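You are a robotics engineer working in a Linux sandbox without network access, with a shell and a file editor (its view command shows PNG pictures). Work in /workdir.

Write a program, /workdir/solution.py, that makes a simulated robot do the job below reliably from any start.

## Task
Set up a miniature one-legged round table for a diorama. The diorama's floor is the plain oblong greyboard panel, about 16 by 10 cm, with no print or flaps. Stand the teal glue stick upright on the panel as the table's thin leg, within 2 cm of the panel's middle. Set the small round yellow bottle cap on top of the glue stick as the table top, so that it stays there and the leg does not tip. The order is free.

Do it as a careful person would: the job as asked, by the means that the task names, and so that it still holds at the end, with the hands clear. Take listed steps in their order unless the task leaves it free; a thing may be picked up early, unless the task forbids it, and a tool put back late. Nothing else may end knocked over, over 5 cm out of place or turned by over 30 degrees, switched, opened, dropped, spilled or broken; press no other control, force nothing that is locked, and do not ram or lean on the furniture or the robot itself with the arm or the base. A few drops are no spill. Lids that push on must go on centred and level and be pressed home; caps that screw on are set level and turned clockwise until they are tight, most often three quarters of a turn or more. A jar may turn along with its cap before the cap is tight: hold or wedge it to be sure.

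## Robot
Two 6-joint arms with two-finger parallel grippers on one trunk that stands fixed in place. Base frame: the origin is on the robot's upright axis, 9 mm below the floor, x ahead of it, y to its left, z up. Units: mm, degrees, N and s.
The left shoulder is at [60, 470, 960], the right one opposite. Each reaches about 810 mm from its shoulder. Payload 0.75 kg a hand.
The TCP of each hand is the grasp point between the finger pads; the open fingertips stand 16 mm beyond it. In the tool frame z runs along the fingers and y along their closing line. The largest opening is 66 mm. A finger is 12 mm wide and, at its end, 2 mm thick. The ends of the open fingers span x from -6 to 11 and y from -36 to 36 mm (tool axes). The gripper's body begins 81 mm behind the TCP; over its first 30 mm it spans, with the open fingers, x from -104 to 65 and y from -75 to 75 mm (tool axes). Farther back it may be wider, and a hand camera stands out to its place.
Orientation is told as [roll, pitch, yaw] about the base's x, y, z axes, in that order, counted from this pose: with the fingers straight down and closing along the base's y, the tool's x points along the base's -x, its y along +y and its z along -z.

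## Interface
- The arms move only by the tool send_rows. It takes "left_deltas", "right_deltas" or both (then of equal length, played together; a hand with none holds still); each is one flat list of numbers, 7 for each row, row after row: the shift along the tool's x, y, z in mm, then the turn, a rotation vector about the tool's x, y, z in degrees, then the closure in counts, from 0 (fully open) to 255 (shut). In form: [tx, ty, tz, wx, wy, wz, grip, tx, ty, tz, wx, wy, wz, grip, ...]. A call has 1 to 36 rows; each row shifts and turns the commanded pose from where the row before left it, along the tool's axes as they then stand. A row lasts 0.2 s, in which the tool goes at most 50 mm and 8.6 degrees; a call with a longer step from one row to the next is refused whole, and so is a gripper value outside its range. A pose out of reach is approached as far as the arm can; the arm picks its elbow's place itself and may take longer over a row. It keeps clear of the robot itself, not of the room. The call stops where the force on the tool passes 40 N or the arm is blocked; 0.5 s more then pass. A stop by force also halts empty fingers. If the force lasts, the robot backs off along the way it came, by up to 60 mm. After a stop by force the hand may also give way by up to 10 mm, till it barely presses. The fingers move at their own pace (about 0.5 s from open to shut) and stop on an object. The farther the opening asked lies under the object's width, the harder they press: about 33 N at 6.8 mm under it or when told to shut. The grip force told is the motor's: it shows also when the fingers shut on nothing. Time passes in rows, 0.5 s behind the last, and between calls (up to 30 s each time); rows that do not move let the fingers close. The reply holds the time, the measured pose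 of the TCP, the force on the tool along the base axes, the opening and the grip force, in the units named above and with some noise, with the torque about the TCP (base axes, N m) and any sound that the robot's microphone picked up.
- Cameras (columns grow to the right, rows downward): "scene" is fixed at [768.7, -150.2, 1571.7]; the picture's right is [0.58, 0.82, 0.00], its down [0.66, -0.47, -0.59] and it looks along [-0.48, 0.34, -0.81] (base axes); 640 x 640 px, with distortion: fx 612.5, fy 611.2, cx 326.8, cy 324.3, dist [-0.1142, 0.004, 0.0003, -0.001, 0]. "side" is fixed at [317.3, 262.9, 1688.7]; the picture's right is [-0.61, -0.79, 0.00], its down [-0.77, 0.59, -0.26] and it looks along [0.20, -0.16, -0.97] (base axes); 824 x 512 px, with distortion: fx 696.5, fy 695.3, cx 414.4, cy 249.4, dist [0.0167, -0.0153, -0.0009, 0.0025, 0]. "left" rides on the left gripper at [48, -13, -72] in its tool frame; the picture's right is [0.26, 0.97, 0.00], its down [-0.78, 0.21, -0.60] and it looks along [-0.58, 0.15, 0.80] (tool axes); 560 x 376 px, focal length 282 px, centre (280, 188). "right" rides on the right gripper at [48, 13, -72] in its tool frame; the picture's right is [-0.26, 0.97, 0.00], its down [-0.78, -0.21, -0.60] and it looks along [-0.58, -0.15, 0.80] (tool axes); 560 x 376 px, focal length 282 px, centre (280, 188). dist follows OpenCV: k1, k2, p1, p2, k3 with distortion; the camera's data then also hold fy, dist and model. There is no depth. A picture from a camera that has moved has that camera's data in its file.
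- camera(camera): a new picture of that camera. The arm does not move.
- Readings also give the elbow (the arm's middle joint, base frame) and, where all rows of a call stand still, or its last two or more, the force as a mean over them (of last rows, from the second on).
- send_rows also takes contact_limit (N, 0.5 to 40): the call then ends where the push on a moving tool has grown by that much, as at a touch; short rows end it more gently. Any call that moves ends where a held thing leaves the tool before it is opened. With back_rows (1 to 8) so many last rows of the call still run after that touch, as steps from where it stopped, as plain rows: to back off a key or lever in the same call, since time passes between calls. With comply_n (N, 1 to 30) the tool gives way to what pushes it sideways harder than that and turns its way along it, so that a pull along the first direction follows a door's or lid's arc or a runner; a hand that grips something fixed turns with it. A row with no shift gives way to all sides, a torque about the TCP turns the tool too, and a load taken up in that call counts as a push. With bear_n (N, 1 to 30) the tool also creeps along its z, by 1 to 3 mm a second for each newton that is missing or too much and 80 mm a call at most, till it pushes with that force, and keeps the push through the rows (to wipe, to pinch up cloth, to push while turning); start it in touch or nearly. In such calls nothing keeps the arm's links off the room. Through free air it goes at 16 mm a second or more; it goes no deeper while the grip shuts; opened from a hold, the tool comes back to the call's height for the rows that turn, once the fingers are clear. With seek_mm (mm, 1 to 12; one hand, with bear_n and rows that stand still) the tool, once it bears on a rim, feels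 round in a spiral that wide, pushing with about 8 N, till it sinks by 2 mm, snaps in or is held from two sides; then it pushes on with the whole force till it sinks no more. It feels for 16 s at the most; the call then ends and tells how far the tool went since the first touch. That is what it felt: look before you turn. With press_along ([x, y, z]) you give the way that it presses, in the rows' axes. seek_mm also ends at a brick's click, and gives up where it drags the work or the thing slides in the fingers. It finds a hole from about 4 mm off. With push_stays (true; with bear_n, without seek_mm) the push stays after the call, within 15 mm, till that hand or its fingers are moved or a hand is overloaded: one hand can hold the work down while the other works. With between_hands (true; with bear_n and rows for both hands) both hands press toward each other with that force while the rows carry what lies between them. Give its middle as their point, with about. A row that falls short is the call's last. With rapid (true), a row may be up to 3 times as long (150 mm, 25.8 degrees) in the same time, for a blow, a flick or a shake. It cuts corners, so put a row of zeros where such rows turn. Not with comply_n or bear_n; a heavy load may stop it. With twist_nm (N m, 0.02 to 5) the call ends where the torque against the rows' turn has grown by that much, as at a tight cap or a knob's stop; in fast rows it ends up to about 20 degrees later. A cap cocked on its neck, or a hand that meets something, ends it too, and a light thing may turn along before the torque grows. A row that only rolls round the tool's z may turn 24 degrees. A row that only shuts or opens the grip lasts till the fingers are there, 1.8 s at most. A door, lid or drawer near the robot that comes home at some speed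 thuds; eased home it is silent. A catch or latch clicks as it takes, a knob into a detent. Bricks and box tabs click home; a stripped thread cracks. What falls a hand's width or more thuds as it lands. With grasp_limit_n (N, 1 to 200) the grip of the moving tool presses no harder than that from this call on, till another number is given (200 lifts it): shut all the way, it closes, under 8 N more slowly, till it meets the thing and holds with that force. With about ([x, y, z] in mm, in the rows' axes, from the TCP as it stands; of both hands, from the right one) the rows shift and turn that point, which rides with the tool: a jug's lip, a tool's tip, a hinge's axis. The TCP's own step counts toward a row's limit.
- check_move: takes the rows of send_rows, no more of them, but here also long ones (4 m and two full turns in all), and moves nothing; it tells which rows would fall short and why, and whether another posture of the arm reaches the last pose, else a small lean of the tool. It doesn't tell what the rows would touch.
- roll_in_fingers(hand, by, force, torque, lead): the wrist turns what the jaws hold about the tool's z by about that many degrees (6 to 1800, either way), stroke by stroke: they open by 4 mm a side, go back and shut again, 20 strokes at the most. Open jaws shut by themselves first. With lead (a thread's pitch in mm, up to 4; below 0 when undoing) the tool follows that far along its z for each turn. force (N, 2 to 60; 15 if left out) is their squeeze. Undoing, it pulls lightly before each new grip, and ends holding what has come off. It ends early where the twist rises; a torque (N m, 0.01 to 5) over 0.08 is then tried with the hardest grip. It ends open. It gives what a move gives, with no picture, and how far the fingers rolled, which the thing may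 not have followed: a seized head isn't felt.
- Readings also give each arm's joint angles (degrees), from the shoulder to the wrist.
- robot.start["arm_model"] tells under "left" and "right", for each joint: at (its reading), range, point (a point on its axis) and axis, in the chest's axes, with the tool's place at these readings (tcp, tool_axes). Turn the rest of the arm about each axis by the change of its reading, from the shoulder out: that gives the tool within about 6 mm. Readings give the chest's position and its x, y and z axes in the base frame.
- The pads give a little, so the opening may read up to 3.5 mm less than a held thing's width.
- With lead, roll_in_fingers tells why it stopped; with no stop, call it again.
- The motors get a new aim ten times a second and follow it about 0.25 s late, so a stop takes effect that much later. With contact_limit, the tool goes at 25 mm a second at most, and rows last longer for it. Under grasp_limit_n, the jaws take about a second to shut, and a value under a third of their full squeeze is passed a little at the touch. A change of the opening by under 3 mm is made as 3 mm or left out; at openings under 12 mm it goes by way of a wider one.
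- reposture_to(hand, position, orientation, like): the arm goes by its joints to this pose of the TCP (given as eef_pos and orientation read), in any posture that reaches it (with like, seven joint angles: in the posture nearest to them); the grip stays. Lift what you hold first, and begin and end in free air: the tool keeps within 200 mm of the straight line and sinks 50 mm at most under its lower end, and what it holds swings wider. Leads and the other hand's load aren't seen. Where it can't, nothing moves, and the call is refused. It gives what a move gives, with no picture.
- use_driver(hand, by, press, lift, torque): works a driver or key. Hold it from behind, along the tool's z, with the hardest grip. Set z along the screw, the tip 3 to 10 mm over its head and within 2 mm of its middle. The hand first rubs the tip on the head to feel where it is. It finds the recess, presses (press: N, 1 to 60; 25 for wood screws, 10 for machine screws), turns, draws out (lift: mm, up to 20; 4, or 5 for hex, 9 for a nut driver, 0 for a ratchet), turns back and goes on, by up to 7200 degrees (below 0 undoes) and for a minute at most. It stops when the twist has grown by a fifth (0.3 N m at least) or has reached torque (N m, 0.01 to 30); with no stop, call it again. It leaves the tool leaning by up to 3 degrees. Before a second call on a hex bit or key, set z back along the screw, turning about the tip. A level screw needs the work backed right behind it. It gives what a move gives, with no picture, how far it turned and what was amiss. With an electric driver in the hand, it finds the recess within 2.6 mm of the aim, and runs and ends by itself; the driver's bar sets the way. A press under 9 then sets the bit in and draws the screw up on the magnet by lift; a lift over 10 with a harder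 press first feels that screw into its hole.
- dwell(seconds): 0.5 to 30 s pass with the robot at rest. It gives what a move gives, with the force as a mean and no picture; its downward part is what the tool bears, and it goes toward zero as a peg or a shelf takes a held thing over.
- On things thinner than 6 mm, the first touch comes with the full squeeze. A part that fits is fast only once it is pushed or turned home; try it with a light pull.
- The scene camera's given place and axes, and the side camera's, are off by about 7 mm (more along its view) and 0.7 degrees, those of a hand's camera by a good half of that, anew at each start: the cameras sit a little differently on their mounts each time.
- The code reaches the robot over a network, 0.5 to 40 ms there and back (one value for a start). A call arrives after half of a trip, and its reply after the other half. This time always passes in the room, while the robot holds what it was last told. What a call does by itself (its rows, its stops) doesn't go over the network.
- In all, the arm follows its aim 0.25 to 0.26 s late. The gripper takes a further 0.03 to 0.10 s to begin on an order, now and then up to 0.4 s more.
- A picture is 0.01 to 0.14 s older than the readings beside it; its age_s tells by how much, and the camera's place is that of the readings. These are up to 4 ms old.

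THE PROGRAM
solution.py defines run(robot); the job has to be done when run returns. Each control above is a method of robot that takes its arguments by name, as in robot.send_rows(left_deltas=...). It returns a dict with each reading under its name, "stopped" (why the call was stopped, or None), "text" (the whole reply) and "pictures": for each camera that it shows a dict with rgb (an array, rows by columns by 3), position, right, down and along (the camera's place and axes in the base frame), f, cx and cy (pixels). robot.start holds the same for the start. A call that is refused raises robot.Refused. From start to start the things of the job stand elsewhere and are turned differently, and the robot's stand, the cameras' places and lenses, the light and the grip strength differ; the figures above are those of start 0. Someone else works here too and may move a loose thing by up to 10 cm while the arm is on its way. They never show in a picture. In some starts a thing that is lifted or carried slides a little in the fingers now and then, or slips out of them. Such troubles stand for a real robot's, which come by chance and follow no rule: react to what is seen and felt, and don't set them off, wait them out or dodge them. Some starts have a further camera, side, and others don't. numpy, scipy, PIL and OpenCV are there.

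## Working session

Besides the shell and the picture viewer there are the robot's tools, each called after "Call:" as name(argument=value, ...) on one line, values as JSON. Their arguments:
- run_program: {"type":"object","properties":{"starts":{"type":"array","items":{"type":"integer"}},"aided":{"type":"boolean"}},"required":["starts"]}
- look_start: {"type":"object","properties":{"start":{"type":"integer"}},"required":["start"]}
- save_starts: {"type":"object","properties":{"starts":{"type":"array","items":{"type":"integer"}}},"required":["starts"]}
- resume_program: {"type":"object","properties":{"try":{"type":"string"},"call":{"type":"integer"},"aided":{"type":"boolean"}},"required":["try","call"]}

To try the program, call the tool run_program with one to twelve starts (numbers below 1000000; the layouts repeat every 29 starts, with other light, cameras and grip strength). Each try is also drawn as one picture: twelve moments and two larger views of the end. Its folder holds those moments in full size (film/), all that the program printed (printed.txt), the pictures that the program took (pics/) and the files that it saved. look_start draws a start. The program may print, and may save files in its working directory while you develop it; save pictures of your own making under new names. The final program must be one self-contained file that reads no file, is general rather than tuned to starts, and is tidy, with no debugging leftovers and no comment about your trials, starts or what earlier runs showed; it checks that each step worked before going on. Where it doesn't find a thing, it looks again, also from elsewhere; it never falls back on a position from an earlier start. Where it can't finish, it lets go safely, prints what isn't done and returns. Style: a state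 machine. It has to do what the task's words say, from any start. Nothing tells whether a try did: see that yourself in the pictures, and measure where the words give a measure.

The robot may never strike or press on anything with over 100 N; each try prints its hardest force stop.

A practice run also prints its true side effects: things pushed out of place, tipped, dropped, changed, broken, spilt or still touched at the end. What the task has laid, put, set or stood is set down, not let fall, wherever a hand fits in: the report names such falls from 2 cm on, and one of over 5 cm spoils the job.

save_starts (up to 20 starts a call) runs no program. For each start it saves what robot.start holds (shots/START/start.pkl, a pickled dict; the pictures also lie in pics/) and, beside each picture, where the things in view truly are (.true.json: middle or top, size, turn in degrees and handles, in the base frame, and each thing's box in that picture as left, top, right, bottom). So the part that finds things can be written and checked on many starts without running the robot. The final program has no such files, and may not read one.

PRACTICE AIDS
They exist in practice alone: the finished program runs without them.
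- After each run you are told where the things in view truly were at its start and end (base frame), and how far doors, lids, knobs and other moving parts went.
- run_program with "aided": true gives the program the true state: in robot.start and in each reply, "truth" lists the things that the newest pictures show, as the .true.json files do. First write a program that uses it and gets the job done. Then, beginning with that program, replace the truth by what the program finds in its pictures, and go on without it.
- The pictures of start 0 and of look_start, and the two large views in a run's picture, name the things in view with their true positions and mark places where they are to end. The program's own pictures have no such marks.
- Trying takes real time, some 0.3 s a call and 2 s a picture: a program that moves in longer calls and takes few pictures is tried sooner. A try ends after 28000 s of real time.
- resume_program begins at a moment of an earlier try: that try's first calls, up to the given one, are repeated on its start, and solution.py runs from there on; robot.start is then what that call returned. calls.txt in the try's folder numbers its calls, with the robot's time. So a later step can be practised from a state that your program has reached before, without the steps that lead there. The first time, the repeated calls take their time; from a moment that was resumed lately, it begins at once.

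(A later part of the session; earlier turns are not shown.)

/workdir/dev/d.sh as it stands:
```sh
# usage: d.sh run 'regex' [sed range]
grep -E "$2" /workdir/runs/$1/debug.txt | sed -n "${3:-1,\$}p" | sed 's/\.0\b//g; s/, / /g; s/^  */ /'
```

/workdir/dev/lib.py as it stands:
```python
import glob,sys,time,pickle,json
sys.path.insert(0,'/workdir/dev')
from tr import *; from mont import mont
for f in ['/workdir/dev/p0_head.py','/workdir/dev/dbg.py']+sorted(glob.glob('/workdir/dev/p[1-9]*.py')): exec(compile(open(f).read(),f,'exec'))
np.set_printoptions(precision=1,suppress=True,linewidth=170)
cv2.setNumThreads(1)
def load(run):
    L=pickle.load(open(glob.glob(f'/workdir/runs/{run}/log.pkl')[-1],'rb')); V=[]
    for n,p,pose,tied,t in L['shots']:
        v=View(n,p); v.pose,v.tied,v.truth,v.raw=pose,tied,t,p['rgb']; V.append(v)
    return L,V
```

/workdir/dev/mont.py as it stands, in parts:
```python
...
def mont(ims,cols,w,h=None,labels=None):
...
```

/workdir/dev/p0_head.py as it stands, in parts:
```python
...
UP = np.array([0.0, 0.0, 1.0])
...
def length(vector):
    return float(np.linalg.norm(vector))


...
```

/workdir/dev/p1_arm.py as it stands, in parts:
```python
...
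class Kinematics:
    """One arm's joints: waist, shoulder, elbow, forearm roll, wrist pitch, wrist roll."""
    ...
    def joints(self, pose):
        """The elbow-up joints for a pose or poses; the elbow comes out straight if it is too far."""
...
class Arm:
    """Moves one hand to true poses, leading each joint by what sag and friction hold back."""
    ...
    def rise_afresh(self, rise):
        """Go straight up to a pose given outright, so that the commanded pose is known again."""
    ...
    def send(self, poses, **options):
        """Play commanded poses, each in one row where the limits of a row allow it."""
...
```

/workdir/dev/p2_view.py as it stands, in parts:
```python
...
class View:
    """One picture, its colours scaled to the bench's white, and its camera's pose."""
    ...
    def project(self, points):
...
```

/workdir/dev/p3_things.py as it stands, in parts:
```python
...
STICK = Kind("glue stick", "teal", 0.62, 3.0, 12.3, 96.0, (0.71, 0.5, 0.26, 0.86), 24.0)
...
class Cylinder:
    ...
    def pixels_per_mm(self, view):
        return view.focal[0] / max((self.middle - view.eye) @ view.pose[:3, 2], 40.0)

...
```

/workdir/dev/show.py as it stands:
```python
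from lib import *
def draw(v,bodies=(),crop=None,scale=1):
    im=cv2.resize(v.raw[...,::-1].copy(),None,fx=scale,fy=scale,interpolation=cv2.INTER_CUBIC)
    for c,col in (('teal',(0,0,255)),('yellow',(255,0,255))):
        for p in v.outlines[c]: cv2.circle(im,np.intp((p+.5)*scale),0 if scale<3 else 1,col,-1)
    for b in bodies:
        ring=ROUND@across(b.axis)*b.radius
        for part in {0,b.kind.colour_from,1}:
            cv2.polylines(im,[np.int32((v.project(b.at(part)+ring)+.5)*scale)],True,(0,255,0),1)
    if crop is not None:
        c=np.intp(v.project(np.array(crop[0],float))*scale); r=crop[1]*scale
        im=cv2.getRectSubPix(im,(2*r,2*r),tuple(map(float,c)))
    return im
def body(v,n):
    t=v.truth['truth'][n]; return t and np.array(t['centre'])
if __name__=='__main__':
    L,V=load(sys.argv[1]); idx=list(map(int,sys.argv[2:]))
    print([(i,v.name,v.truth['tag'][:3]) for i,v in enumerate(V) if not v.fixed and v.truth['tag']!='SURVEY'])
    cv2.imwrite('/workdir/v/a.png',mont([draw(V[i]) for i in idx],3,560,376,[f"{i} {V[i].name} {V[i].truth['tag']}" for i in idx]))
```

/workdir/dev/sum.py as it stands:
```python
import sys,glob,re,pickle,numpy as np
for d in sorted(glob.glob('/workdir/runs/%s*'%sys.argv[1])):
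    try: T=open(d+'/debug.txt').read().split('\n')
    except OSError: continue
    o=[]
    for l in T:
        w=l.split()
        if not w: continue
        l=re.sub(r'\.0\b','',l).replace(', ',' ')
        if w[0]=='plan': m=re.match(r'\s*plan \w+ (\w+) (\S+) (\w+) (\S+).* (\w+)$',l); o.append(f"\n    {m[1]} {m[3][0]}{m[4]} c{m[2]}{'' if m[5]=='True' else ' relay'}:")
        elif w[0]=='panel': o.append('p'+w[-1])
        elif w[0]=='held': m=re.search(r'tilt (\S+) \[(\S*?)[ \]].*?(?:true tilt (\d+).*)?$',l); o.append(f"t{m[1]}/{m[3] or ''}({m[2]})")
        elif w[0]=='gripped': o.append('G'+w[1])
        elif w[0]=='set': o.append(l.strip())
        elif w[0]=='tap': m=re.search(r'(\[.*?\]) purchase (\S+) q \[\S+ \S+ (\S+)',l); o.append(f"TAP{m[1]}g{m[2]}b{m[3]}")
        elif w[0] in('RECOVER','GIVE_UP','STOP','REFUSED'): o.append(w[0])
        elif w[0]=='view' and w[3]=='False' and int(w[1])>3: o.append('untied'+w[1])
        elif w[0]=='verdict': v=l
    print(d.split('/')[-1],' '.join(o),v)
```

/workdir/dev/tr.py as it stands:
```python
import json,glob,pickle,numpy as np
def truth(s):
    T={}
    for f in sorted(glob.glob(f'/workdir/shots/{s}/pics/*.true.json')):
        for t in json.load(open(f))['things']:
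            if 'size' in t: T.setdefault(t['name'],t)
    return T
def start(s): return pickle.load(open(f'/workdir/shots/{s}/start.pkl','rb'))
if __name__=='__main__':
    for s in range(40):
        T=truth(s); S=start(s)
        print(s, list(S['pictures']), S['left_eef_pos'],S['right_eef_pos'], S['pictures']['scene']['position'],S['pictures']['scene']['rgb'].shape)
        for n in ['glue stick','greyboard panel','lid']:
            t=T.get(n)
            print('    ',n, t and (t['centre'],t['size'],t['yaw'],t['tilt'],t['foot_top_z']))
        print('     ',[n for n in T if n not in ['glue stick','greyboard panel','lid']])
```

```bash
cd /workdir && export OMP_NUM_THREADS=1; python dev/sum.py 025 | cut -c1-420
```

```text
025_start11602 p1.22 
    stick r-45@0.71 c1.7: G24.0 t1.2/(0.5) p0.70 t0.4/(0.5) set [0.1 0.3 0.1] p0.68 
    cap r22.5@0.5 c1.3: 
    cap r-37.5@0.5 c9.6: G30.8 t91.6/(0.6) t90.3/(0.6) set [-1.1 -0.6 0.5] p0.66 
    cap r-37.5@0.5 c37.6 relay: p0.59 
    cap r-37.5@0.5 c37 relay: p0.59 
    cap r-37.5@0.5 c13.4 relay: p0.61 
    cap r-37.5@0.5 c13.4 relay: G30.8 untied47 t0.5/(0.1) untied51 t0.3/() set [-1 -0.4 -2.5] p0.76 
    cap r-30@0.5 c1.3: untied56 untied57 untied61 untied62 G0.0 untied66 RECOVER p0.65 
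    cap r-30@0.5 c1.3: G30.4 t1.1/(0.8) t0.6/(0.7) TAP[-1.3 -1.2 -8.5]g10.3b60 t2/(0.7) p0.55   verdict 2.6 [-0.9 -0.6 -4.2] 2
025_start11603 p0.84 
    stick l-45@0.71 c3: G22.7 t0.2/(0.5) p0.43 t0/(0.5) set [-0.5 -0.6 1.4] p0.83 
    cap r-22.5@0.5 c1.2: 
    cap r-37.5@0.5 c10.9: G30.7 t90.2/(0.7) t89.4/(0.7) set [0.1 -1.1 1] p0.95 
    cap l-150@0.5 cinf: p0.97 
    cap l-150@0.5 cinf: p0.94 
    cap l-150@0.5 cinf: p0.98 
    cap l-150@0.5 cinf: GIVE_UP   verdict 1.6 [66.1 -39 -79.3] 90
025_start2902 p1.18 
    stick r-45@0.71 c1.7: G24.1 t1/(0.4) p0.86 t0.4/(0.4) set [1.1 -0.6 -0.3] p0.92 
    cap r22.5@0.5 c1.3: G30.8 t0.1/(0.7) t0.7/(0.7) TAP[3.5 3.7 -0]g10.8b58 t0.1/(0.7) p0.85 
    cap r-30@0.5 c14.6: p0.91 
    cap r-30@0.5 c14.6: p0.89 
    cap r-30@0.5 c14.6: p0.82 
    cap r-30@0.5 c14.7: G12.9 RECOVER p0.80 
    cap r22.5@0.5 c14.9: p0.77 
    cap r22.5@0.5 c14.9: p0.79 
    cap r22.5@0.5 c15: p0.80 
    cap r22.5@0.5 c14.9: RECOVER p0.85 
    cap r22.5@0.5 c16.5: p0.75 
    cap r22.5@0.5 c16.4: p0.75 
    cap r22.5@0.5 c16.5: p0.77 
    cap r22.5@0.5 c16.4: RECOVER p0.81 
    cap r-30@0.5 c16.5: p0.84 
    cap r-30@0.5 c16.5: p0.83 
    cap r-30@0.5 c16.5: p0.84 
    cap r-30@0.5 c16.5: G12.9 RECOVER p0.80 
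    cap l45@0.5 c17.7: p0.81 
    cap l45@0.5 c17.7: p0.81 
    cap l45@0.5 c17.8: p0.79 
    cap l45@0.5 c17.6: G30.8 t2.2/(0.7) t0.1/(0.6) TAP[0.5 1.2 1.5]g11.2b48 t0.5/(0.6) t1.3/(0.7) TAP[0.1 -0.6 0.6]g11.3b46 t1.1/(0.6) t0.2/(0.6) TAP[-0.5 -0.6 0.4]g11b48 t0.1/(0.6) t1.5/(0.5) TAP[1 0.2 0.5]g11b47 t1/(0.6) t1.1/(0.5) TAP[0.1 -0.7 0.9]g11.3b48 t0.7/(0.6) t0.4/(0.5) TAP[0.8 -0.6 0.2]g11.1b48 t0.1/(0.6) t1.8/(0.5) TAP[0.3 0.2 0.8]g11b49 t1.2/(0.6) p0.79   verdict 3.9 [0.1 0.9 7.5] 4.1
025_start2903 p0.82 
    stick l-45@0.71 c2.1: G22.6 t0.1/(0.5) p0.67 t0/(0.5) set [-0.7 -0.5 0.7] p0.58 
    cap r-22.5@0.5 c1.2: G30.7 t0.6/(0.5) t0.4/(0.8) TAP[-3.4 0 -0]g11.2b61 t1.1/(0.8) p0.59   verdict 0.3 [-1.8 -0.4 -4.2] 2.6
025_start2914 p0.93 
    stick l0@0.71 c0.8: G23.0 t0/(0.7) p0.40 t0.3/(0.7) p0.38 t0.3/(0.7) set [-0.6 0.1 -0.7] p0.55 
    cap l37.5@0.5 c4.6: G31.0 t0.6/(0.7) t0.5/(0.7) TAP[-0.1 3.5 -0.1]g9.9b98 t0.7/(0.7) p0.46 
    cap l15@0.5 c1.2: G30.6 t1.6/(0.7) t1.2/(0.7) TAP[0.1 0.1 1.6]g10.6b77 t1.2/(0.7) t0.4/(0.7) TAP[0.3 -0.5 1.1]g10.6b74 t0.3/(0.7) t0.4/(0.7) TAP[0.9 -1.5 1.3]g10.6b73 t0.1/(0.7) t0.2/(0.7) TAP[1.2 -0.1 3.6]g10.4b73 t0.2/(0.8) t0.3/(0.8) TAP[0 -1.1 2]g8.2b72 t0.4/(0.8) t0.1/(0.7) TAP[1.8 -1.2 1.7]g8.1b72 t0.4/(0.8) t0.2/(0.8) TAP[0.5 0.2 1.8]g8b72 t0.2/(0.7) p0.35   verdict 1.1 [0 0.5 7.1] 6.2
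025_start2918 p0.95 
    stick r-45@0.71 c3.1: G25.2 t0.4/(0.5) p0.39 t0.2/(0.5) p0.15 t0.1/(0.5) set [0.1 -0.7 0.9] p0.58 
    cap r-30@0.5 c2.4: G31.1 t0.5/(0.8) t0.2/(0.8) TAP[0.6 -3.7 -0.5]g10.1b51 t1.3/(0.8) p0.58 
    cap r-30@0.5 c2.5: G30.7 t0.4/(0.6) t0.2/(0.6) TAP[0.6 -0.3 0.2]g7.7b50 t0.2/(0.6) t0/(0.6) TAP[-0.3 -0.1 0.2]g7.6b50 t0.2/(0.7) t0.3/(0.6) TAP[0 -0.3 0.2]g7.7b50 t0.3/(0.6) t0.3/(0.6) TAP[0.9 1.1 1.1]g7.5b49 t0.6/(0.7) t0.2/(0.6) TAP[-1.3 -0.1 0.1]g7.5b49 t0.2/(0.6) t0.3/(0.6) TAP[0.6 -0.8 0.6]g7.6b49 t0.6/(0.7) t0.1/(0.6) TAP[0.7 1.3 0.6]g7.5b48 t0.3/(0.6) p0.51   verdict 1.7 [1.9 1.3 6.2] 4.7
025_start5802 p0.52 
    stick r-45@0.71 c1.7: G23.9 t0.6/(0.5) p0.43 t0.3/(0.5) p0.19 t0.4/(0.5) set [0.3 1 2.5] p0.81 
    cap r-30@0.5 c1.6: G30.8 t0.6/(0.8) t0.2/(0.8) TAP[0.9 0.5 -0.8]g6.7b59 t0.9/(0.8) t0.2/(0.8) TAP[0.3 0.2 -4.7]g6.9b60 t1.2/(0.8) p0.97   verdict 12.3 [0.5 0.1 -4.8] 2.2
025_start5809 p0.80 
    stick l-60@0.71 c5.9: RECOVER p1.20 
    stick l-60@0.71 c2.3: G23.7 t2.7/(0.7) p0.54 t0.4/(0.7) set [-1.4 -0.4 -3.3] p0.53 
    cap r-30@0.5 c3.4: G30.9 t0.4/(0.6) t0.9/(0.7) TAP[-1.1 0.7 -6.4]g10.2b40 t2.2/(0.7) p0.64   verdict 0.5 [-0.4 -0.4 -4.2] 1.6
025_start8702 p0.88 
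    stick r-45@0.71 c1.6: G24.2 GIVE_UP   verdict 143.7 [80.7 -337.7 -89] 0
025_start8703 p0.90 
    stick l-52.5@0.71 c5.1: G22.6 t0.3/(0.5) p0.40 t0.4/(0.5) set [0.6 -1.1 0.5] p0.59 
    cap r-30@0.5 c2.6: G30.7 GIVE_UP   verdict 2 [104.5 -189.5 -86.4] 0
```

```bash
cd /workdir/dev && export OMP_NUM_THREADS=1 && for r in 2902 2914 2918; do echo $r; sh d.sh 025_start$r 'verdict|in hand|  close|gripped' | uniq | cut -c1-110 | sed -n '11,17p'; done; cat > crop.py <<'E'
# python crop.py RUN point radius_mm idx... -> v/a.png (several RUN groups split by +)
from lib import *
ims=[];names=[]
for grp in ' '.join(sys.argv[1:]).split(' + '):
    a=grp.split(); L=pickle.load(open(glob.glob(f'/workdir/runs/{a[0]}/log.pkl')[-1],'rb')); c=np.array(eval(a[1]),float)
    for i in map(int,a[3:]):
        n,p,pose,tied,t=L['shots'][i]; v=View(n,p); v.pose=pose
        r=int(float(a[2])*v.focal[0]/max((c-v.eye)@pose[:3,2],30))
        ims.append(cv2.resize(cv2.getRectSubPix(p['rgb'][...,::-1].copy(),(2*r,2*r),tuple(map(float,v.project(c)))),(220,220),interpolation=cv2.INTER_CUBIC)); names.append(f"{a[0][9:]} {i} {n} {t['tag'][:4]}")
cv2.imwrite('../v/a.png',mont(ims,6,220,220,names))
E
python crop.py 025_start2902 '[487,-82,903]' 32 32 33 34 -4 -3 -2 + 025_start2914 '[452,166,903]' 32 37 38 39 -4 -3 -2 + 025_start2918 '[566,-75,888]' 32 37 38 39 -4 -3 -2
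```

```text
2902
 verdict 2.4 [44.5 26.8 -88.9] 0
 verdict 2.4 [44.8 26.4 -89.2] 0
 verdict 2.4 [44.8 26.2 -89.2] 0
 close [532.2 -51 809.5] tilt 0 d 29.4 h 12.3 sup [0.9 0.7 0.1 0.7 0.9 0.7 -0.3 0.7 0.9 0.4 0.3 0.7 0.9 0.7 -0
 close [532.2 -51.1 809.5] tilt 0 d 29.2 h 12.3 sup [0.9 0.7 0.1 0.8 0.9 0.7 -0.3 0.7 0.9 0.4 0.3 0.8 0.9 0.7 
 gripped 12.9 [4.1 1.1 12]
 in hand [-9.3 -0.6 18.9] [531.7 -51.8 812.6] tilt 0 d 29.2 h 12.3 sup [-0.4]
2914
 verdict 1.5 [-32.6 61.5 -87.7] 0
 close [419.8 231.4 811.1] tilt 0 d 30.6 h 12.6 sup [0.2 0.9 0.7 0.8 0.7]
 close [420.5 230.4 811.1] tilt 0 d 30.3 h 12.6 sup [0.2 0.9 0.6 0.8 0.9 0.9]
 gripped 30.6 [-1.3 1 0.5]
 in hand [2.1 0.5 13.9] [420.8 230.5 811.6] tilt 0 d 30.3 h 12.6 sup [0.7]
 verdict 1.1 [0 0.5 7.1] 6.2
2918
 verdict 0.6 [5.5 -91 -88] 0
 close [572.7 -167.3 796.5] tilt 0 d 30.3 h 11.9 sup [0.8 0.8 0.7 0.7 0.7]
 close [572.9 -167.2 796.5] tilt 0 d 30.1 h 11.9 sup [0.8 0.8 0.7 0.7 0.7 0.8]
 gripped 30.7 [2 0.9 0.4]
 in hand [-1 -0.5 14] [574.9 -166.9 796.5] tilt 0 d 30.1 h 11.9 sup [0.7]
 verdict 1.7 [1.9 1.3 6.2] 4.7
```

View /workdir/v/a.png

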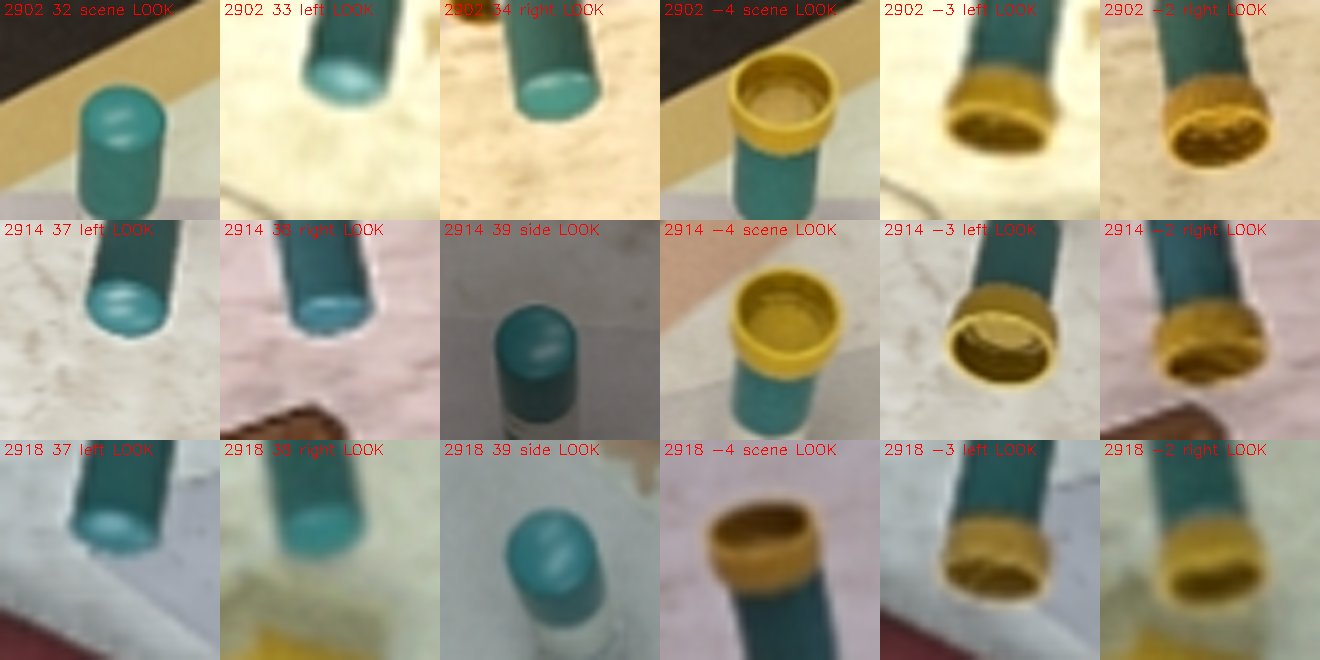

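```bash
cd /workdir/dev && export OMP_NUM_THREADS=1 && sh d.sh 025_start5802 'panel|^[A-Z]|verdict|  set' 3,24 | cut -c1-90 | tr '\n' ';'; echo; sh d.sh 025_start11602 '^[A-Z]|move right|plan|route' | cut -c1-125 | sed -E 's/ [0-9]+ s [0-9]+ MB//; s/\] \[[^]]*\] F/] F/' | grep -v 'lift 0 0 0' | sed -n '33,100p'
```

```text
SURVEY 2 s 179 MB;LOOK 2 s 179 MB; panel [485.4 -80.3] 46 [164 92] true None merit 0.52;DECIDE 8 s 204 MB; verdict 145.8 [79.4 -341.9 -89.8] 0;APPROACH 8 s 204 MB;GRASP 9 s 204 MB;CARRY 10 s 204 MB;ALIGN 10 s 204 MB; panel [484.6 -78.6] 48 [164 94] true None merit 0.43;CARRY 16 s 218 MB;ALIGN 16 s 218 MB; panel [484.6 -78.6] 48 [164 94] true None merit 0.19;SET_DOWN 21 s 220 MB; set [0.3 1 2.5];RELEASE 22 s 220 MB;SURVEY 22 s 220 MB;LOOK 22 s 220 MB;LOOK 26 s 220 MB; panel [483.9 -78.9] 46 [164 92] true None merit 0.81;DECIDE 35 s 238 MB; verdict 12.2 [55 -191.3 -92.8] 0;
 move right [544.1 -269.7 831.9] miss [-1.5 -0.6 -2] F 15.7 q [35 47 81 -48 47 -83]
 move right [550.7 -273.5 821.9] miss [-1.6 0.3 -0.8] F 16.2 q [34 48 80 -49 47 -83]
 move right [550.4 -272.7 849.2] miss [-1.8 -1.4 0.1] F 8.4 q [34 45 80 -46 49 -86]
CARRY
 route lift 84.6 0 0
 move right [534.7 -310.2 856.7] miss [-0.7 1 -2.9] F 7.2 q [37 53 70 -54 76 121]
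ALIGN
SET_DOWN
 move right [533.3 -308.4 837.5] miss [-1.5 -0.1 -1.8] F 5.9 q [37 55 71 -53 74 122]
 move right [533.2 -308.3 831.2] miss [-1.6 -0.5 -1.7] F 16.9 q [37 55 71 -52 73 122]
RELEASE
 move right [495.1 -246.1 899.3] miss [-0.8 -0.2 1] F 8.1 q [45 50 65 -47 86 118]
SURVEY
LOOK
 route lift 42.6 42.6 0
 move right [290 -320 1114.6] miss [-0.3 0.9 -0.6] F 13.3 q [29 -14 94 8 85 -24]
DECIDE
 plan bottle cap 37.6 right -37.5@0.5 29.2 to ([460 -240 811] 0) False
LOOK
 move right [300 -170 1134.6] miss [-0.8 -1 -0.5] F 19.9 q [55 15 61 -6 100 53]
DECIDE
 move right [290 -320 1114.6] miss [-1.1 0 0.1] F 14.4 q [28 -14 94 8 84 -23]
 plan bottle cap 37 right -37.5@0.5 28.7 to ([460 -240 811] 0) False
LOOK
 move right [340 -400 1134.6] miss [-0.5 -0.5 -0.6] F 14.5 q [14 -10 87 -0 89 3]
DECIDE
 move right [290 -320 1114.6] miss [-1 -0.2 1.7] F 12.3 q [30 -14 95 7 85 -22]
 plan bottle cap 13.4 right -37.5@0.5 5.3 to ([420 -320 811] 0) False
LOOK
 move right [400 -200 1104.6] miss [-1.2 -0.8 -1.7] F 21.2 q [41 21 60 -3 91 19]
DECIDE
 move right [290 -320 1114.6] miss [-0.4 1.3 1.3] F 13.8 q [29 -13 94 7 85 -22]
 plan bottle cap 13.4 right -37.5@0.5 5.3 to ([420 -320 811] 0) False
APPROACH
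 route lift 47.8 0 47.8
 move right [498.1 -252.3 897.6] miss [-0.1 0.9 0.2] F 7.1 q [44 52 65 -49 86 118]
 move right [520.6 -290.7 855.7] miss [-1.3 0.2 0.4] F 7.6 q [40 53 69 -51 78 120]
GRASP
 move right [530.3 -307.2 837.7] miss [-0.9 -0.2 -1.1] F 7.2 q [37 55 71 -53 75 121]
 move right [535.7 -316.3 827.7] miss [-1.4 -0.4 -1] F 4.8 q [36 56 71 -54 73 122]
 move right [535.1 -317.3 854.4] miss [-1.7 -0.1 -0.5] F 7.5 q [36 52 71 -53 75 119]
CARRY
 route lift 0.5 0 0
 move right [425.5 -322.2 843.9] miss [-0.2 0.2 -0.7] F 7.8 q [10 48 74 25 89 31]
ALIGN
SET_DOWN
 move right [424.1 -323.2 828.1] miss [-0.7 -0.6 -1.2] F 5.1 q [10 50 75 25 87 30]
 move right [424.1 -323.2 821.6] miss [0.3 -0.5 -0.1] F 10.2 q [10 50 75 25 86 30]
RELEASE
 move right [471.3 -350.8 886.7] miss [-0.9 -0.9 0.1] F 22.5 q [6 52 58 24 102 33]
SURVEY
LOOK
 route lift 198.2 198.2 0
 move right [290 -320 1114.6] miss [170.9 -32.7 -65.6] F 17.8 q [6 44 41 29 125 45]
DECIDE
 route lift 11.5 11.5 0
 move right [290 -320 1114.6] miss [162.4 -31.4 -54] F 25.6 q [6 42 44 28 124 46]
 plan bottle cap 1.3 right -30@0.5 0.1 to ([489 -82 909] 0) True
APPROACH
 route lift 155.2 24.7 147.8
 move right [466 -327 892.7] miss [-187.9 -85 -43.8] F 22.5 q [-18 44 112 39 92 59]
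 move right [442.2 -322.8 850.7] miss [-196.4 -39.5 31.7] F 13 q [-19 34 131 55 87 77]
GRASP
 move right [431.9 -321 832.7] miss [-186.2 -63.3 39.4] F 9.4 q [-19 36 125 46 88 70]
 move right [426.2 -320 822.7] miss [-204.5 2.3 117.7] F 10.8 q [-14 8 149 73 82 106]
RECOVER
SURVEY
LOOK
```

View /workdir/runs/025_start11602/film.png

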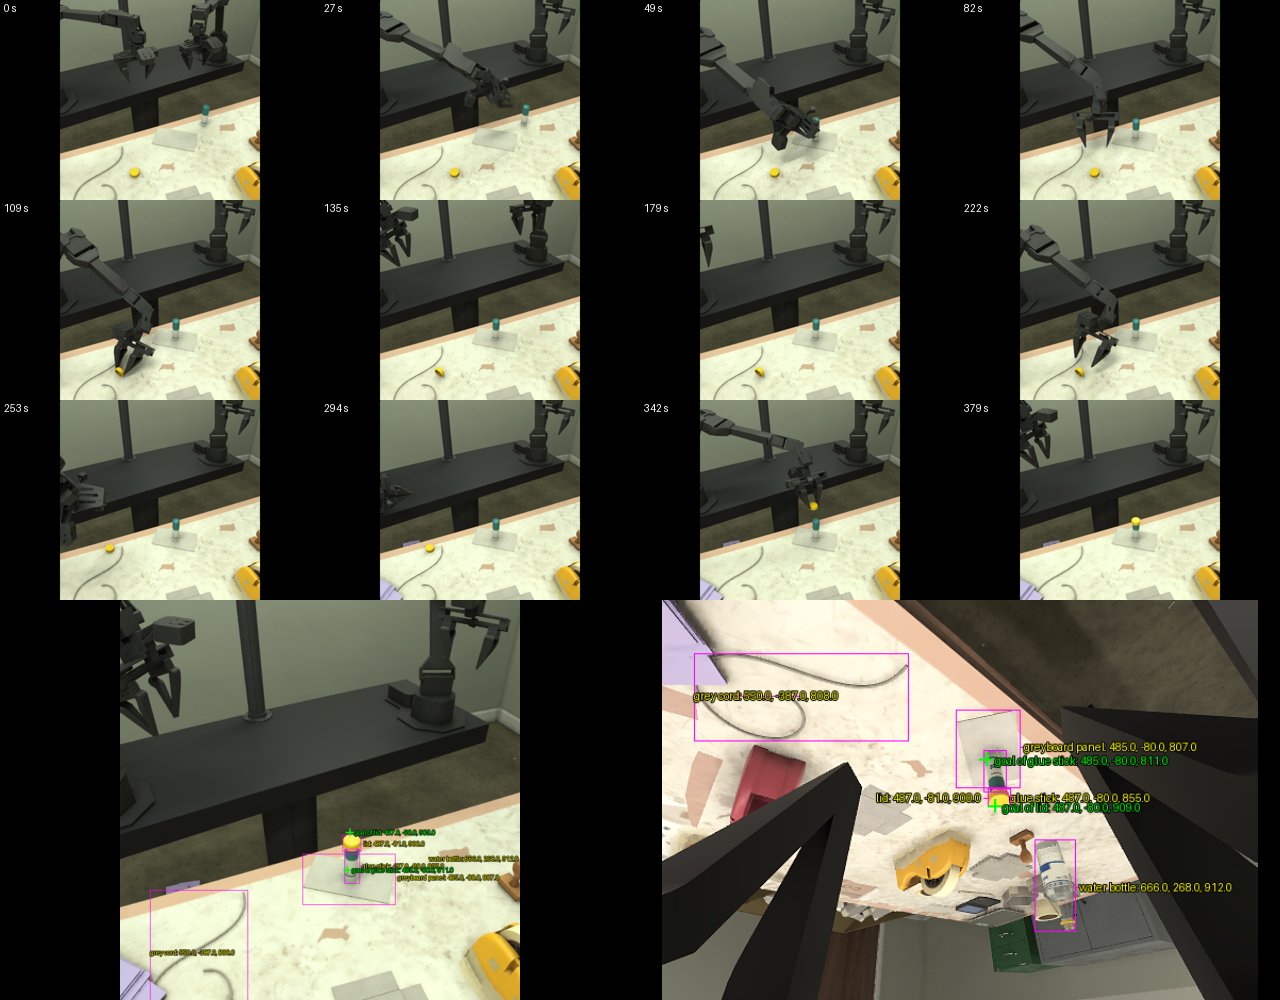

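```bash
cd /workdir/dev && export OMP_NUM_THREADS=1; python - <<'E'
from lib import *
import re
M=[]
for f in sorted(glob.glob('/workdir/runs/02*/debug.txt')+glob.glob('/workdir/runs/019*/debug.txt')):
    for l in open(f):
        if l[0].isupper(): st=l.split()[0]
        m=re.search(r'miss (\[.*?\]) .* q (.*)',l)
        if m and '11602' not in f and '021' not in f: M.append((length(eval(m[1])),f.split('/')[3],st,m[1],eval(m[2])))
d=np.array([m[0] for m in M]); print(len(d),np.percentile(d,[50,90,99,99.9]))
for m in sorted(M)[-8:]: print('%.0f'%m[0],*m[1:])
Q=np.array([m[4] for m in M]); print(Q.min(0),Q.max(0))
S=start(0); K=Kinematics(S['arm_model']['right'],S['chest position']); print(K.low,K.high)
E
sh d.sh 025_start5802 '.' | grep -v -E 'view|mount|route|refit' | sed -n '19,44p' | cut -c1-150;  sh d.sh 025_start5802 'view|^[A-Z]' | cut -d' ' -f1-4 | sed -n 14,36p | tr '\n' ';'
```

```text
1458 [ 1.5  3.   4.9 12.5]
6 024_start156 CARRY [0.9, -2.0, -5.6] [47.0, 57.0, 37.0, -1.0, 48.0, -3.0]
6 025_start2902 CARRY [-2.5, 1.8, -5.6] [-53.0, 57.0, 42.0, 0.0, 35.0, -3.0]
7 020_start74 SET_DOWN [0.3, 0.1, -6.5] [-45.0, 63.0, 42.0, 18.0, 36.0, 151.0]
9 025_start2902 SEAT_CAP [-0.7, 0.3, -9.3] [-53.0, 56.0, 48.0, 1.0, 29.0, -4.0]
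12 025_start2902 GRASP [2.2, 1.5, 11.8] [43.0, 54.0, 60.0, -11.0, 37.0, -160.0]
12 025_start2902 GRASP [1.3, 3.3, 11.7] [44.0, 54.0, 60.0, -11.0, 37.0, -160.0]
13 025_start2902 GRASP [4.8, 0.7, 11.7] [43.0, 56.0, 58.0, -11.0, 37.0, -160.0]
25 025_start2902 GRASP [3.9, 6.2, 23.7] [43.0, 55.0, 58.0, -11.0, 37.0, -160.0]
[ -75.  -17.   23.  -72.   19. -165.] [ 66.  72. 109.  74. 112. 166.]
[-175.   -92.8   15.  -175.     8.  -175. ] [175.   81.2 166.8 175.  126.  175. ]
 close [473.7 66 848.4] tilt 0 d 25.1 h 97.6 sup [-0.8 1 1 1 1]
GRASP 9 s 204 MB
 move right [467.7 49.5 883.5] miss [-1.1 -0.9 -2.7] [-0.3 -0 -0.1] F 21.7 q [46 54 57 35 31 131]
 move right [470.9 58.4 873.5] miss [-0.7 -1.2 -2.2] [-0.3 0.2 0.2] F 23.2 q [47 57 54 35 32 132]
 gripped 23.9 [1.5 -0.6 -0.1]
 in hand [-9.7 0 21.5] [476.2 65.2 851.5] tilt 0 d 25.1 h 97.6 sup [0.7]
 move right [473.2 57.5 901.6] miss [0.1 -1.4 -2.1] [-0.2 -0 -0] F 9 q [47 55 53 31 34 136]
CARRY 10 s 204 MB
 move right [477.6 -77.3 899.6] miss [-0.5 1.4 2.5] [0.3 -0.2 0.4] F 10.1 q [57 52 57 -47 68 -87]
ALIGN 10 s 204 MB
 held [-26.4 -0.1 39.1] [40.5 0.2 -40.6] tilt 0.6 [0.5 -0.7 -0.1] gap 23.9 [482.9 -82.4 854] tilt 0.6 d 25.1 h 97.6 sup []
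 panel [484.6 -78.6] 48 [164 94] true None merit 0.43
CARRY 16 s 218 MB
 move right [477 -77.1 924.7] miss [-0.3 1.6 -1.5] [0 0.3 0.1] F 4.5 q [56 51 55 -46 70 -90]
ALIGN 16 s 218 MB
 held [-28.8 -0.4 42.5] [40.5 0.2 -40.6] tilt 0.3 [0.5 -0.7 0.2] gap 23.9 [485.6 -79 873] tilt 0.3 d 25.1 h 97.6 sup []
 panel [484.6 -78.6] 48 [164 94] true None merit 0.19
SET_DOWN 21 s 220 MB
 move right [476.2 -77.2 909.8] miss [-0.1 0.8 -0.9] [0.1 0.4 -0.1] F 6.6 q [57 52 56 -46 68 -88]
 held [-28.6 -0.2 42.2] [40.5 0.2 -40.6] tilt 0.4 [0.5] gap 23.9 [484.7 -79.4 858.9] tilt 0.4 d 25.1 h 97.6 sup []
 move right [476.4 -76.9 902.9] miss [-0.1 0.5 0.3] [0 0.2 0.1] F 9.1 q [57 52 57 -47 68 -87]
 lower 6.7 -1.5
 lower 6.8 0
 lower 6.5 1.2
 lower 6.5 2.7
 lower 6.5 4.2
GRASP 9 s 204; view 8 right;CARRY 10 s 204;ALIGN 10 s 204; view 9 right; view 11 left;CARRY 16 s 218;ALIGN 16 s 218; view 12 right; view 14 left;SET_DOWN 21 s 220; view 15 right;RELEASE 22 s 220;SURVEY 22 s 220;LOOK 22 s 220; view 17 left; view 18 right;LOOK 26 s 220; view 20 left; view 21 right;DECIDE 35 s 238;APPROACH 35 s 238; view 22 right;
```

```bash
cd /workdir/dev && export OMP_NUM_THREADS=1 && python - <<'E'
from show import *
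L,V=load('025_start5802')
C=lambda m:Cylinder(STICK,np.array(m,float),UP,12.5,97.6)
ims=[]
for i,m in ((9,[482.9,-82.4,854]),(10,[482.9,-82.4,854]),(11,[482.9,-82.4,854]),(12,[485.6,-79,873]),(13,[485.6,-79,873]),(14,[485.6,-79,873]),(15,[484.7,-79.4,858.9]),(17,[484.7,-79.4,851])):
    v=V[i]; r=int(min(75*C(m).pixels_per_mm(v),150)); ims.append(cv2.resize(draw(v,[C(m)],(m,r),3),(300,300),interpolation=cv2.INTER_AREA))
cv2.imwrite('../v/a.png',mont(ims,4,300,300,'9 10 11 12 13 14 15 17'.split()))
E
```

```text
(no output)
```

View /workdir/v/a.png

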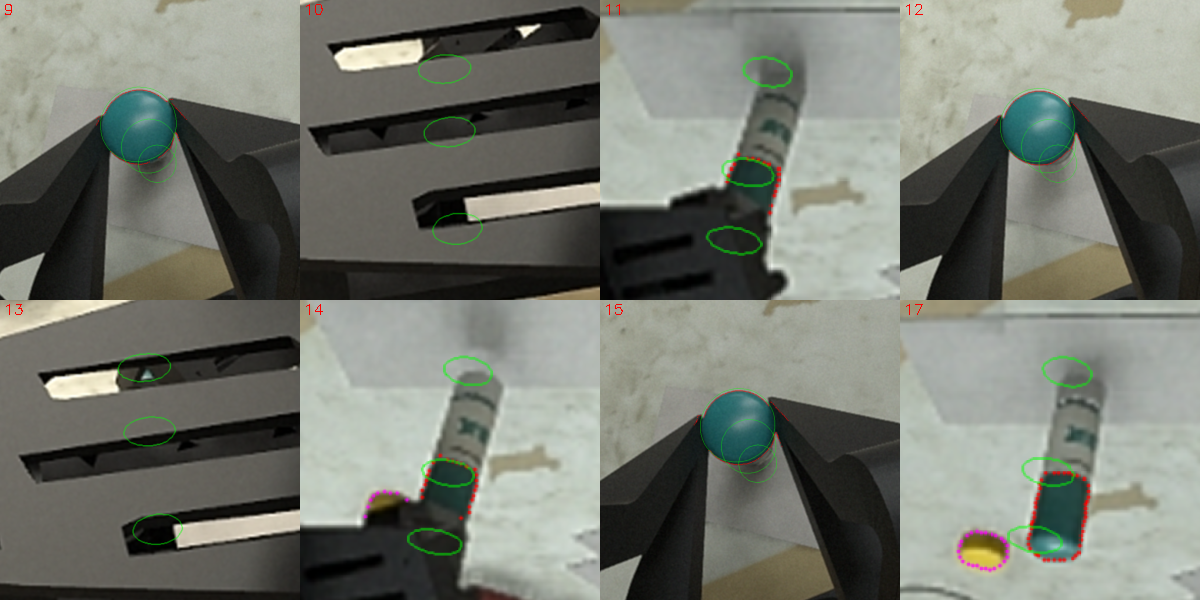

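```bash
cd /workdir && cat dev/p0_head.py dev/dbg.py dev/p1_arm.py > solution.py && cat >> solution.py <<'E'

def run(robot):
    arm = Arm(robot, "left")
    arm.rise_afresh(40)
    K = arm.kinematics
    q = arm.joints.copy()
    def show(tag):
        r = arm.reply
        print(tag, K.joints(arm.commanded).round(1), arm.joints.round(1), r['stopped'], [l for l in r['text'].split('\n') if not l.startswith(('left_', 'right_', 'chest'))])
    for top in (124, 127, 129, 133):
        arm.send([K.pose(np.r_[q[:4], p, q[5]]) for p in (100, 110, 118, top, top, 118, 110, 100, 100)])
        show(top)
        arm.rise_afresh(1)
    print([k for k in arm.reply if not k.startswith(('left_', 'right_'))])
E
```

```text
(no output)
```

Call:
run_program(starts=[17], aided=true)

```text
start 17: the program ran to its end; ended at 13 s after 9 calls; force stops 0; side effects: none; picture: runs/026_start17/film.png
truly, at the start (base frame, mm): glue stick middle [580.0, 198.0, 845.0], turned -108.0 degrees; greyboard panel middle [544.0, 79.0, 796.0], turned 91.0 degrees; lid middle [576.0, -54.0, 801.0], turned 93.0 degrees; lot stamp middle [609.0, 399.0, 832.0], turned -177.0 degrees; water bottle middle [583.0, 600.0, 901.0], turned 155.0 degrees; blank wall middle [703.0, 414.0, 796.0], turned to 0.0 degrees (shut 0.0, open 90.0); blank wall middle [704.0, 414.0, 797.0], turned to 0.0 degrees (shut 0.0, open 90.0); blank wall middle [704.0, 419.0, 799.0], turned to 0.0 degrees (shut 0.0, open 90.0); blank wall middle [705.0, 421.0, 800.0], turned to 0.0 degrees (shut 0.0, open 90.0); grey cord middle [573.0, -322.0, 797.0]; blank wall middle [698.0, -21.0, 796.0], turned to 0.0 degrees (shut 0.0, open 90.0); tape roll middle [780.0, 188.0, 867.0], turned to 0.0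 degrees (shut 0.0, open 360.0); blank wall middle [781.0, 366.0, 799.0], turned to 0.0 degrees (shut 0.0, open 90.0); blank wall middle [781.0, 362.0, 796.0], turned to 0.0 degrees (shut 0.0, open 90.0); blank wall middle [783.0, 368.0, 800.0], turned to 0.0 degrees (shut 0.0, open 90.0); greyboard blank middle [769.0, 431.0, 799.0], turned 100.0 degrees
truly, at the end (base frame, mm): glue stick middle [580.0, 198.0, 845.0], turned -108.0 degrees; greyboard panel middle [544.0, 79.0, 796.0], turned 91.0 degrees; lid middle [576.0, -54.0, 801.0], turned 93.0 degrees; lot stamp middle [609.0, 399.0, 832.0], turned -177.0 degrees; grey cord middle [573.0, -322.0, 797.0]; water bottle middle [583.0, 600.0, 901.0], turned 155.0 degrees; blank wall middle [698.0, -21.0, 796.0], turned to 0.0 degrees (shut 0.0, open 90.0)
truly, parts that move: blank wall turns from 0 (shut) to 90 (open) degrees: 0 at the start, 0 to 0 on the way, 0 at the end; blank wall turns from 0 (shut) to 90 (open) degrees: 0 at the start, 0 to 0 on the way, 0 at the end; blank wall turns from 0 (shut) to 90 (open) degrees: 0 at the start, 0 to 0 on the way, 0 at the end; blank wall turns from 0 (shut) to 90 (open) degrees: 0 at the start, 0 to 0 on the way, 0 at the end; blank wall turns from 0 (shut) to 90 (open) degrees: 0 at the start, 0 to 0 on the way, 0 at the end; tape roll turns from 0 (shut) to 360 (open) degrees: 0 at the start, 0 to 0 on the way, 0 at the end; blank wall turns from 0 (shut) to 90 (open) degrees: 0 at the start, 0 to 0 on the way, 0 at the end; blank wall turns from 0 (shut) to 90 (open) degrees: 0 at the start, 0 to 0 on the way, 0 at the end
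124 [-23.4  15.3  72.5  -0.  100.  -23.3] [-23.1  15.7  72.9  -0.1  99.9 -23.2] None ['clock: 3.6', "left joints allow a turn about the tool's z of: [190.0, -150.0]"]
127 [-23.4  15.3  72.5  -0.  100.  -23.3] [-23.3  15.7  72.9  -0.  125.2 -23.3] None ['clock: 6.1', 'left hand out of reach, approached as far as the arm can: row 6 (row 6: joint 5 at its end (1 is at the shoulder); short by 4.0 mm and 1.0 degrees)', "left joints allow a turn about the tool's z of: [190.0, -150.0]"]
129 [-23.4  15.3  72.5  -0.  100.  -23.3] [-2.340e+01  1.590e+01  7.280e+01  1.000e-01  1.252e+02 -2.330e+01] None ['clock: 9.2', 'left hand out of reach, approached as far as the arm can: row 9 (row 9: joint 5 at its end (1 is at the shoulder); short by 11.0 mm and 3.0 degrees)', "left joints allow a turn about the tool's z of: [190.0, -150.0]"]
133 [-23.4  15.3  72.5  -0.  100.  -23.3] [-2.320e+01  1.610e+01  7.270e+01  1.000e-01  1.251e+02 -2.320e+01] None ['clock: 12.2', 'left hand out of reach, approached as far as the arm can: row 9 (row 9: joint 5 at its end (1 is at the shoulder); short by 25.0 mm and 8.0 degrees)', "left joints allow a turn about the tool's z of: [190.0, -150.0]"]
['stopped', 'text', 'clock', 'chest position', 'chest axes', 'truth', 'pictures']
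```

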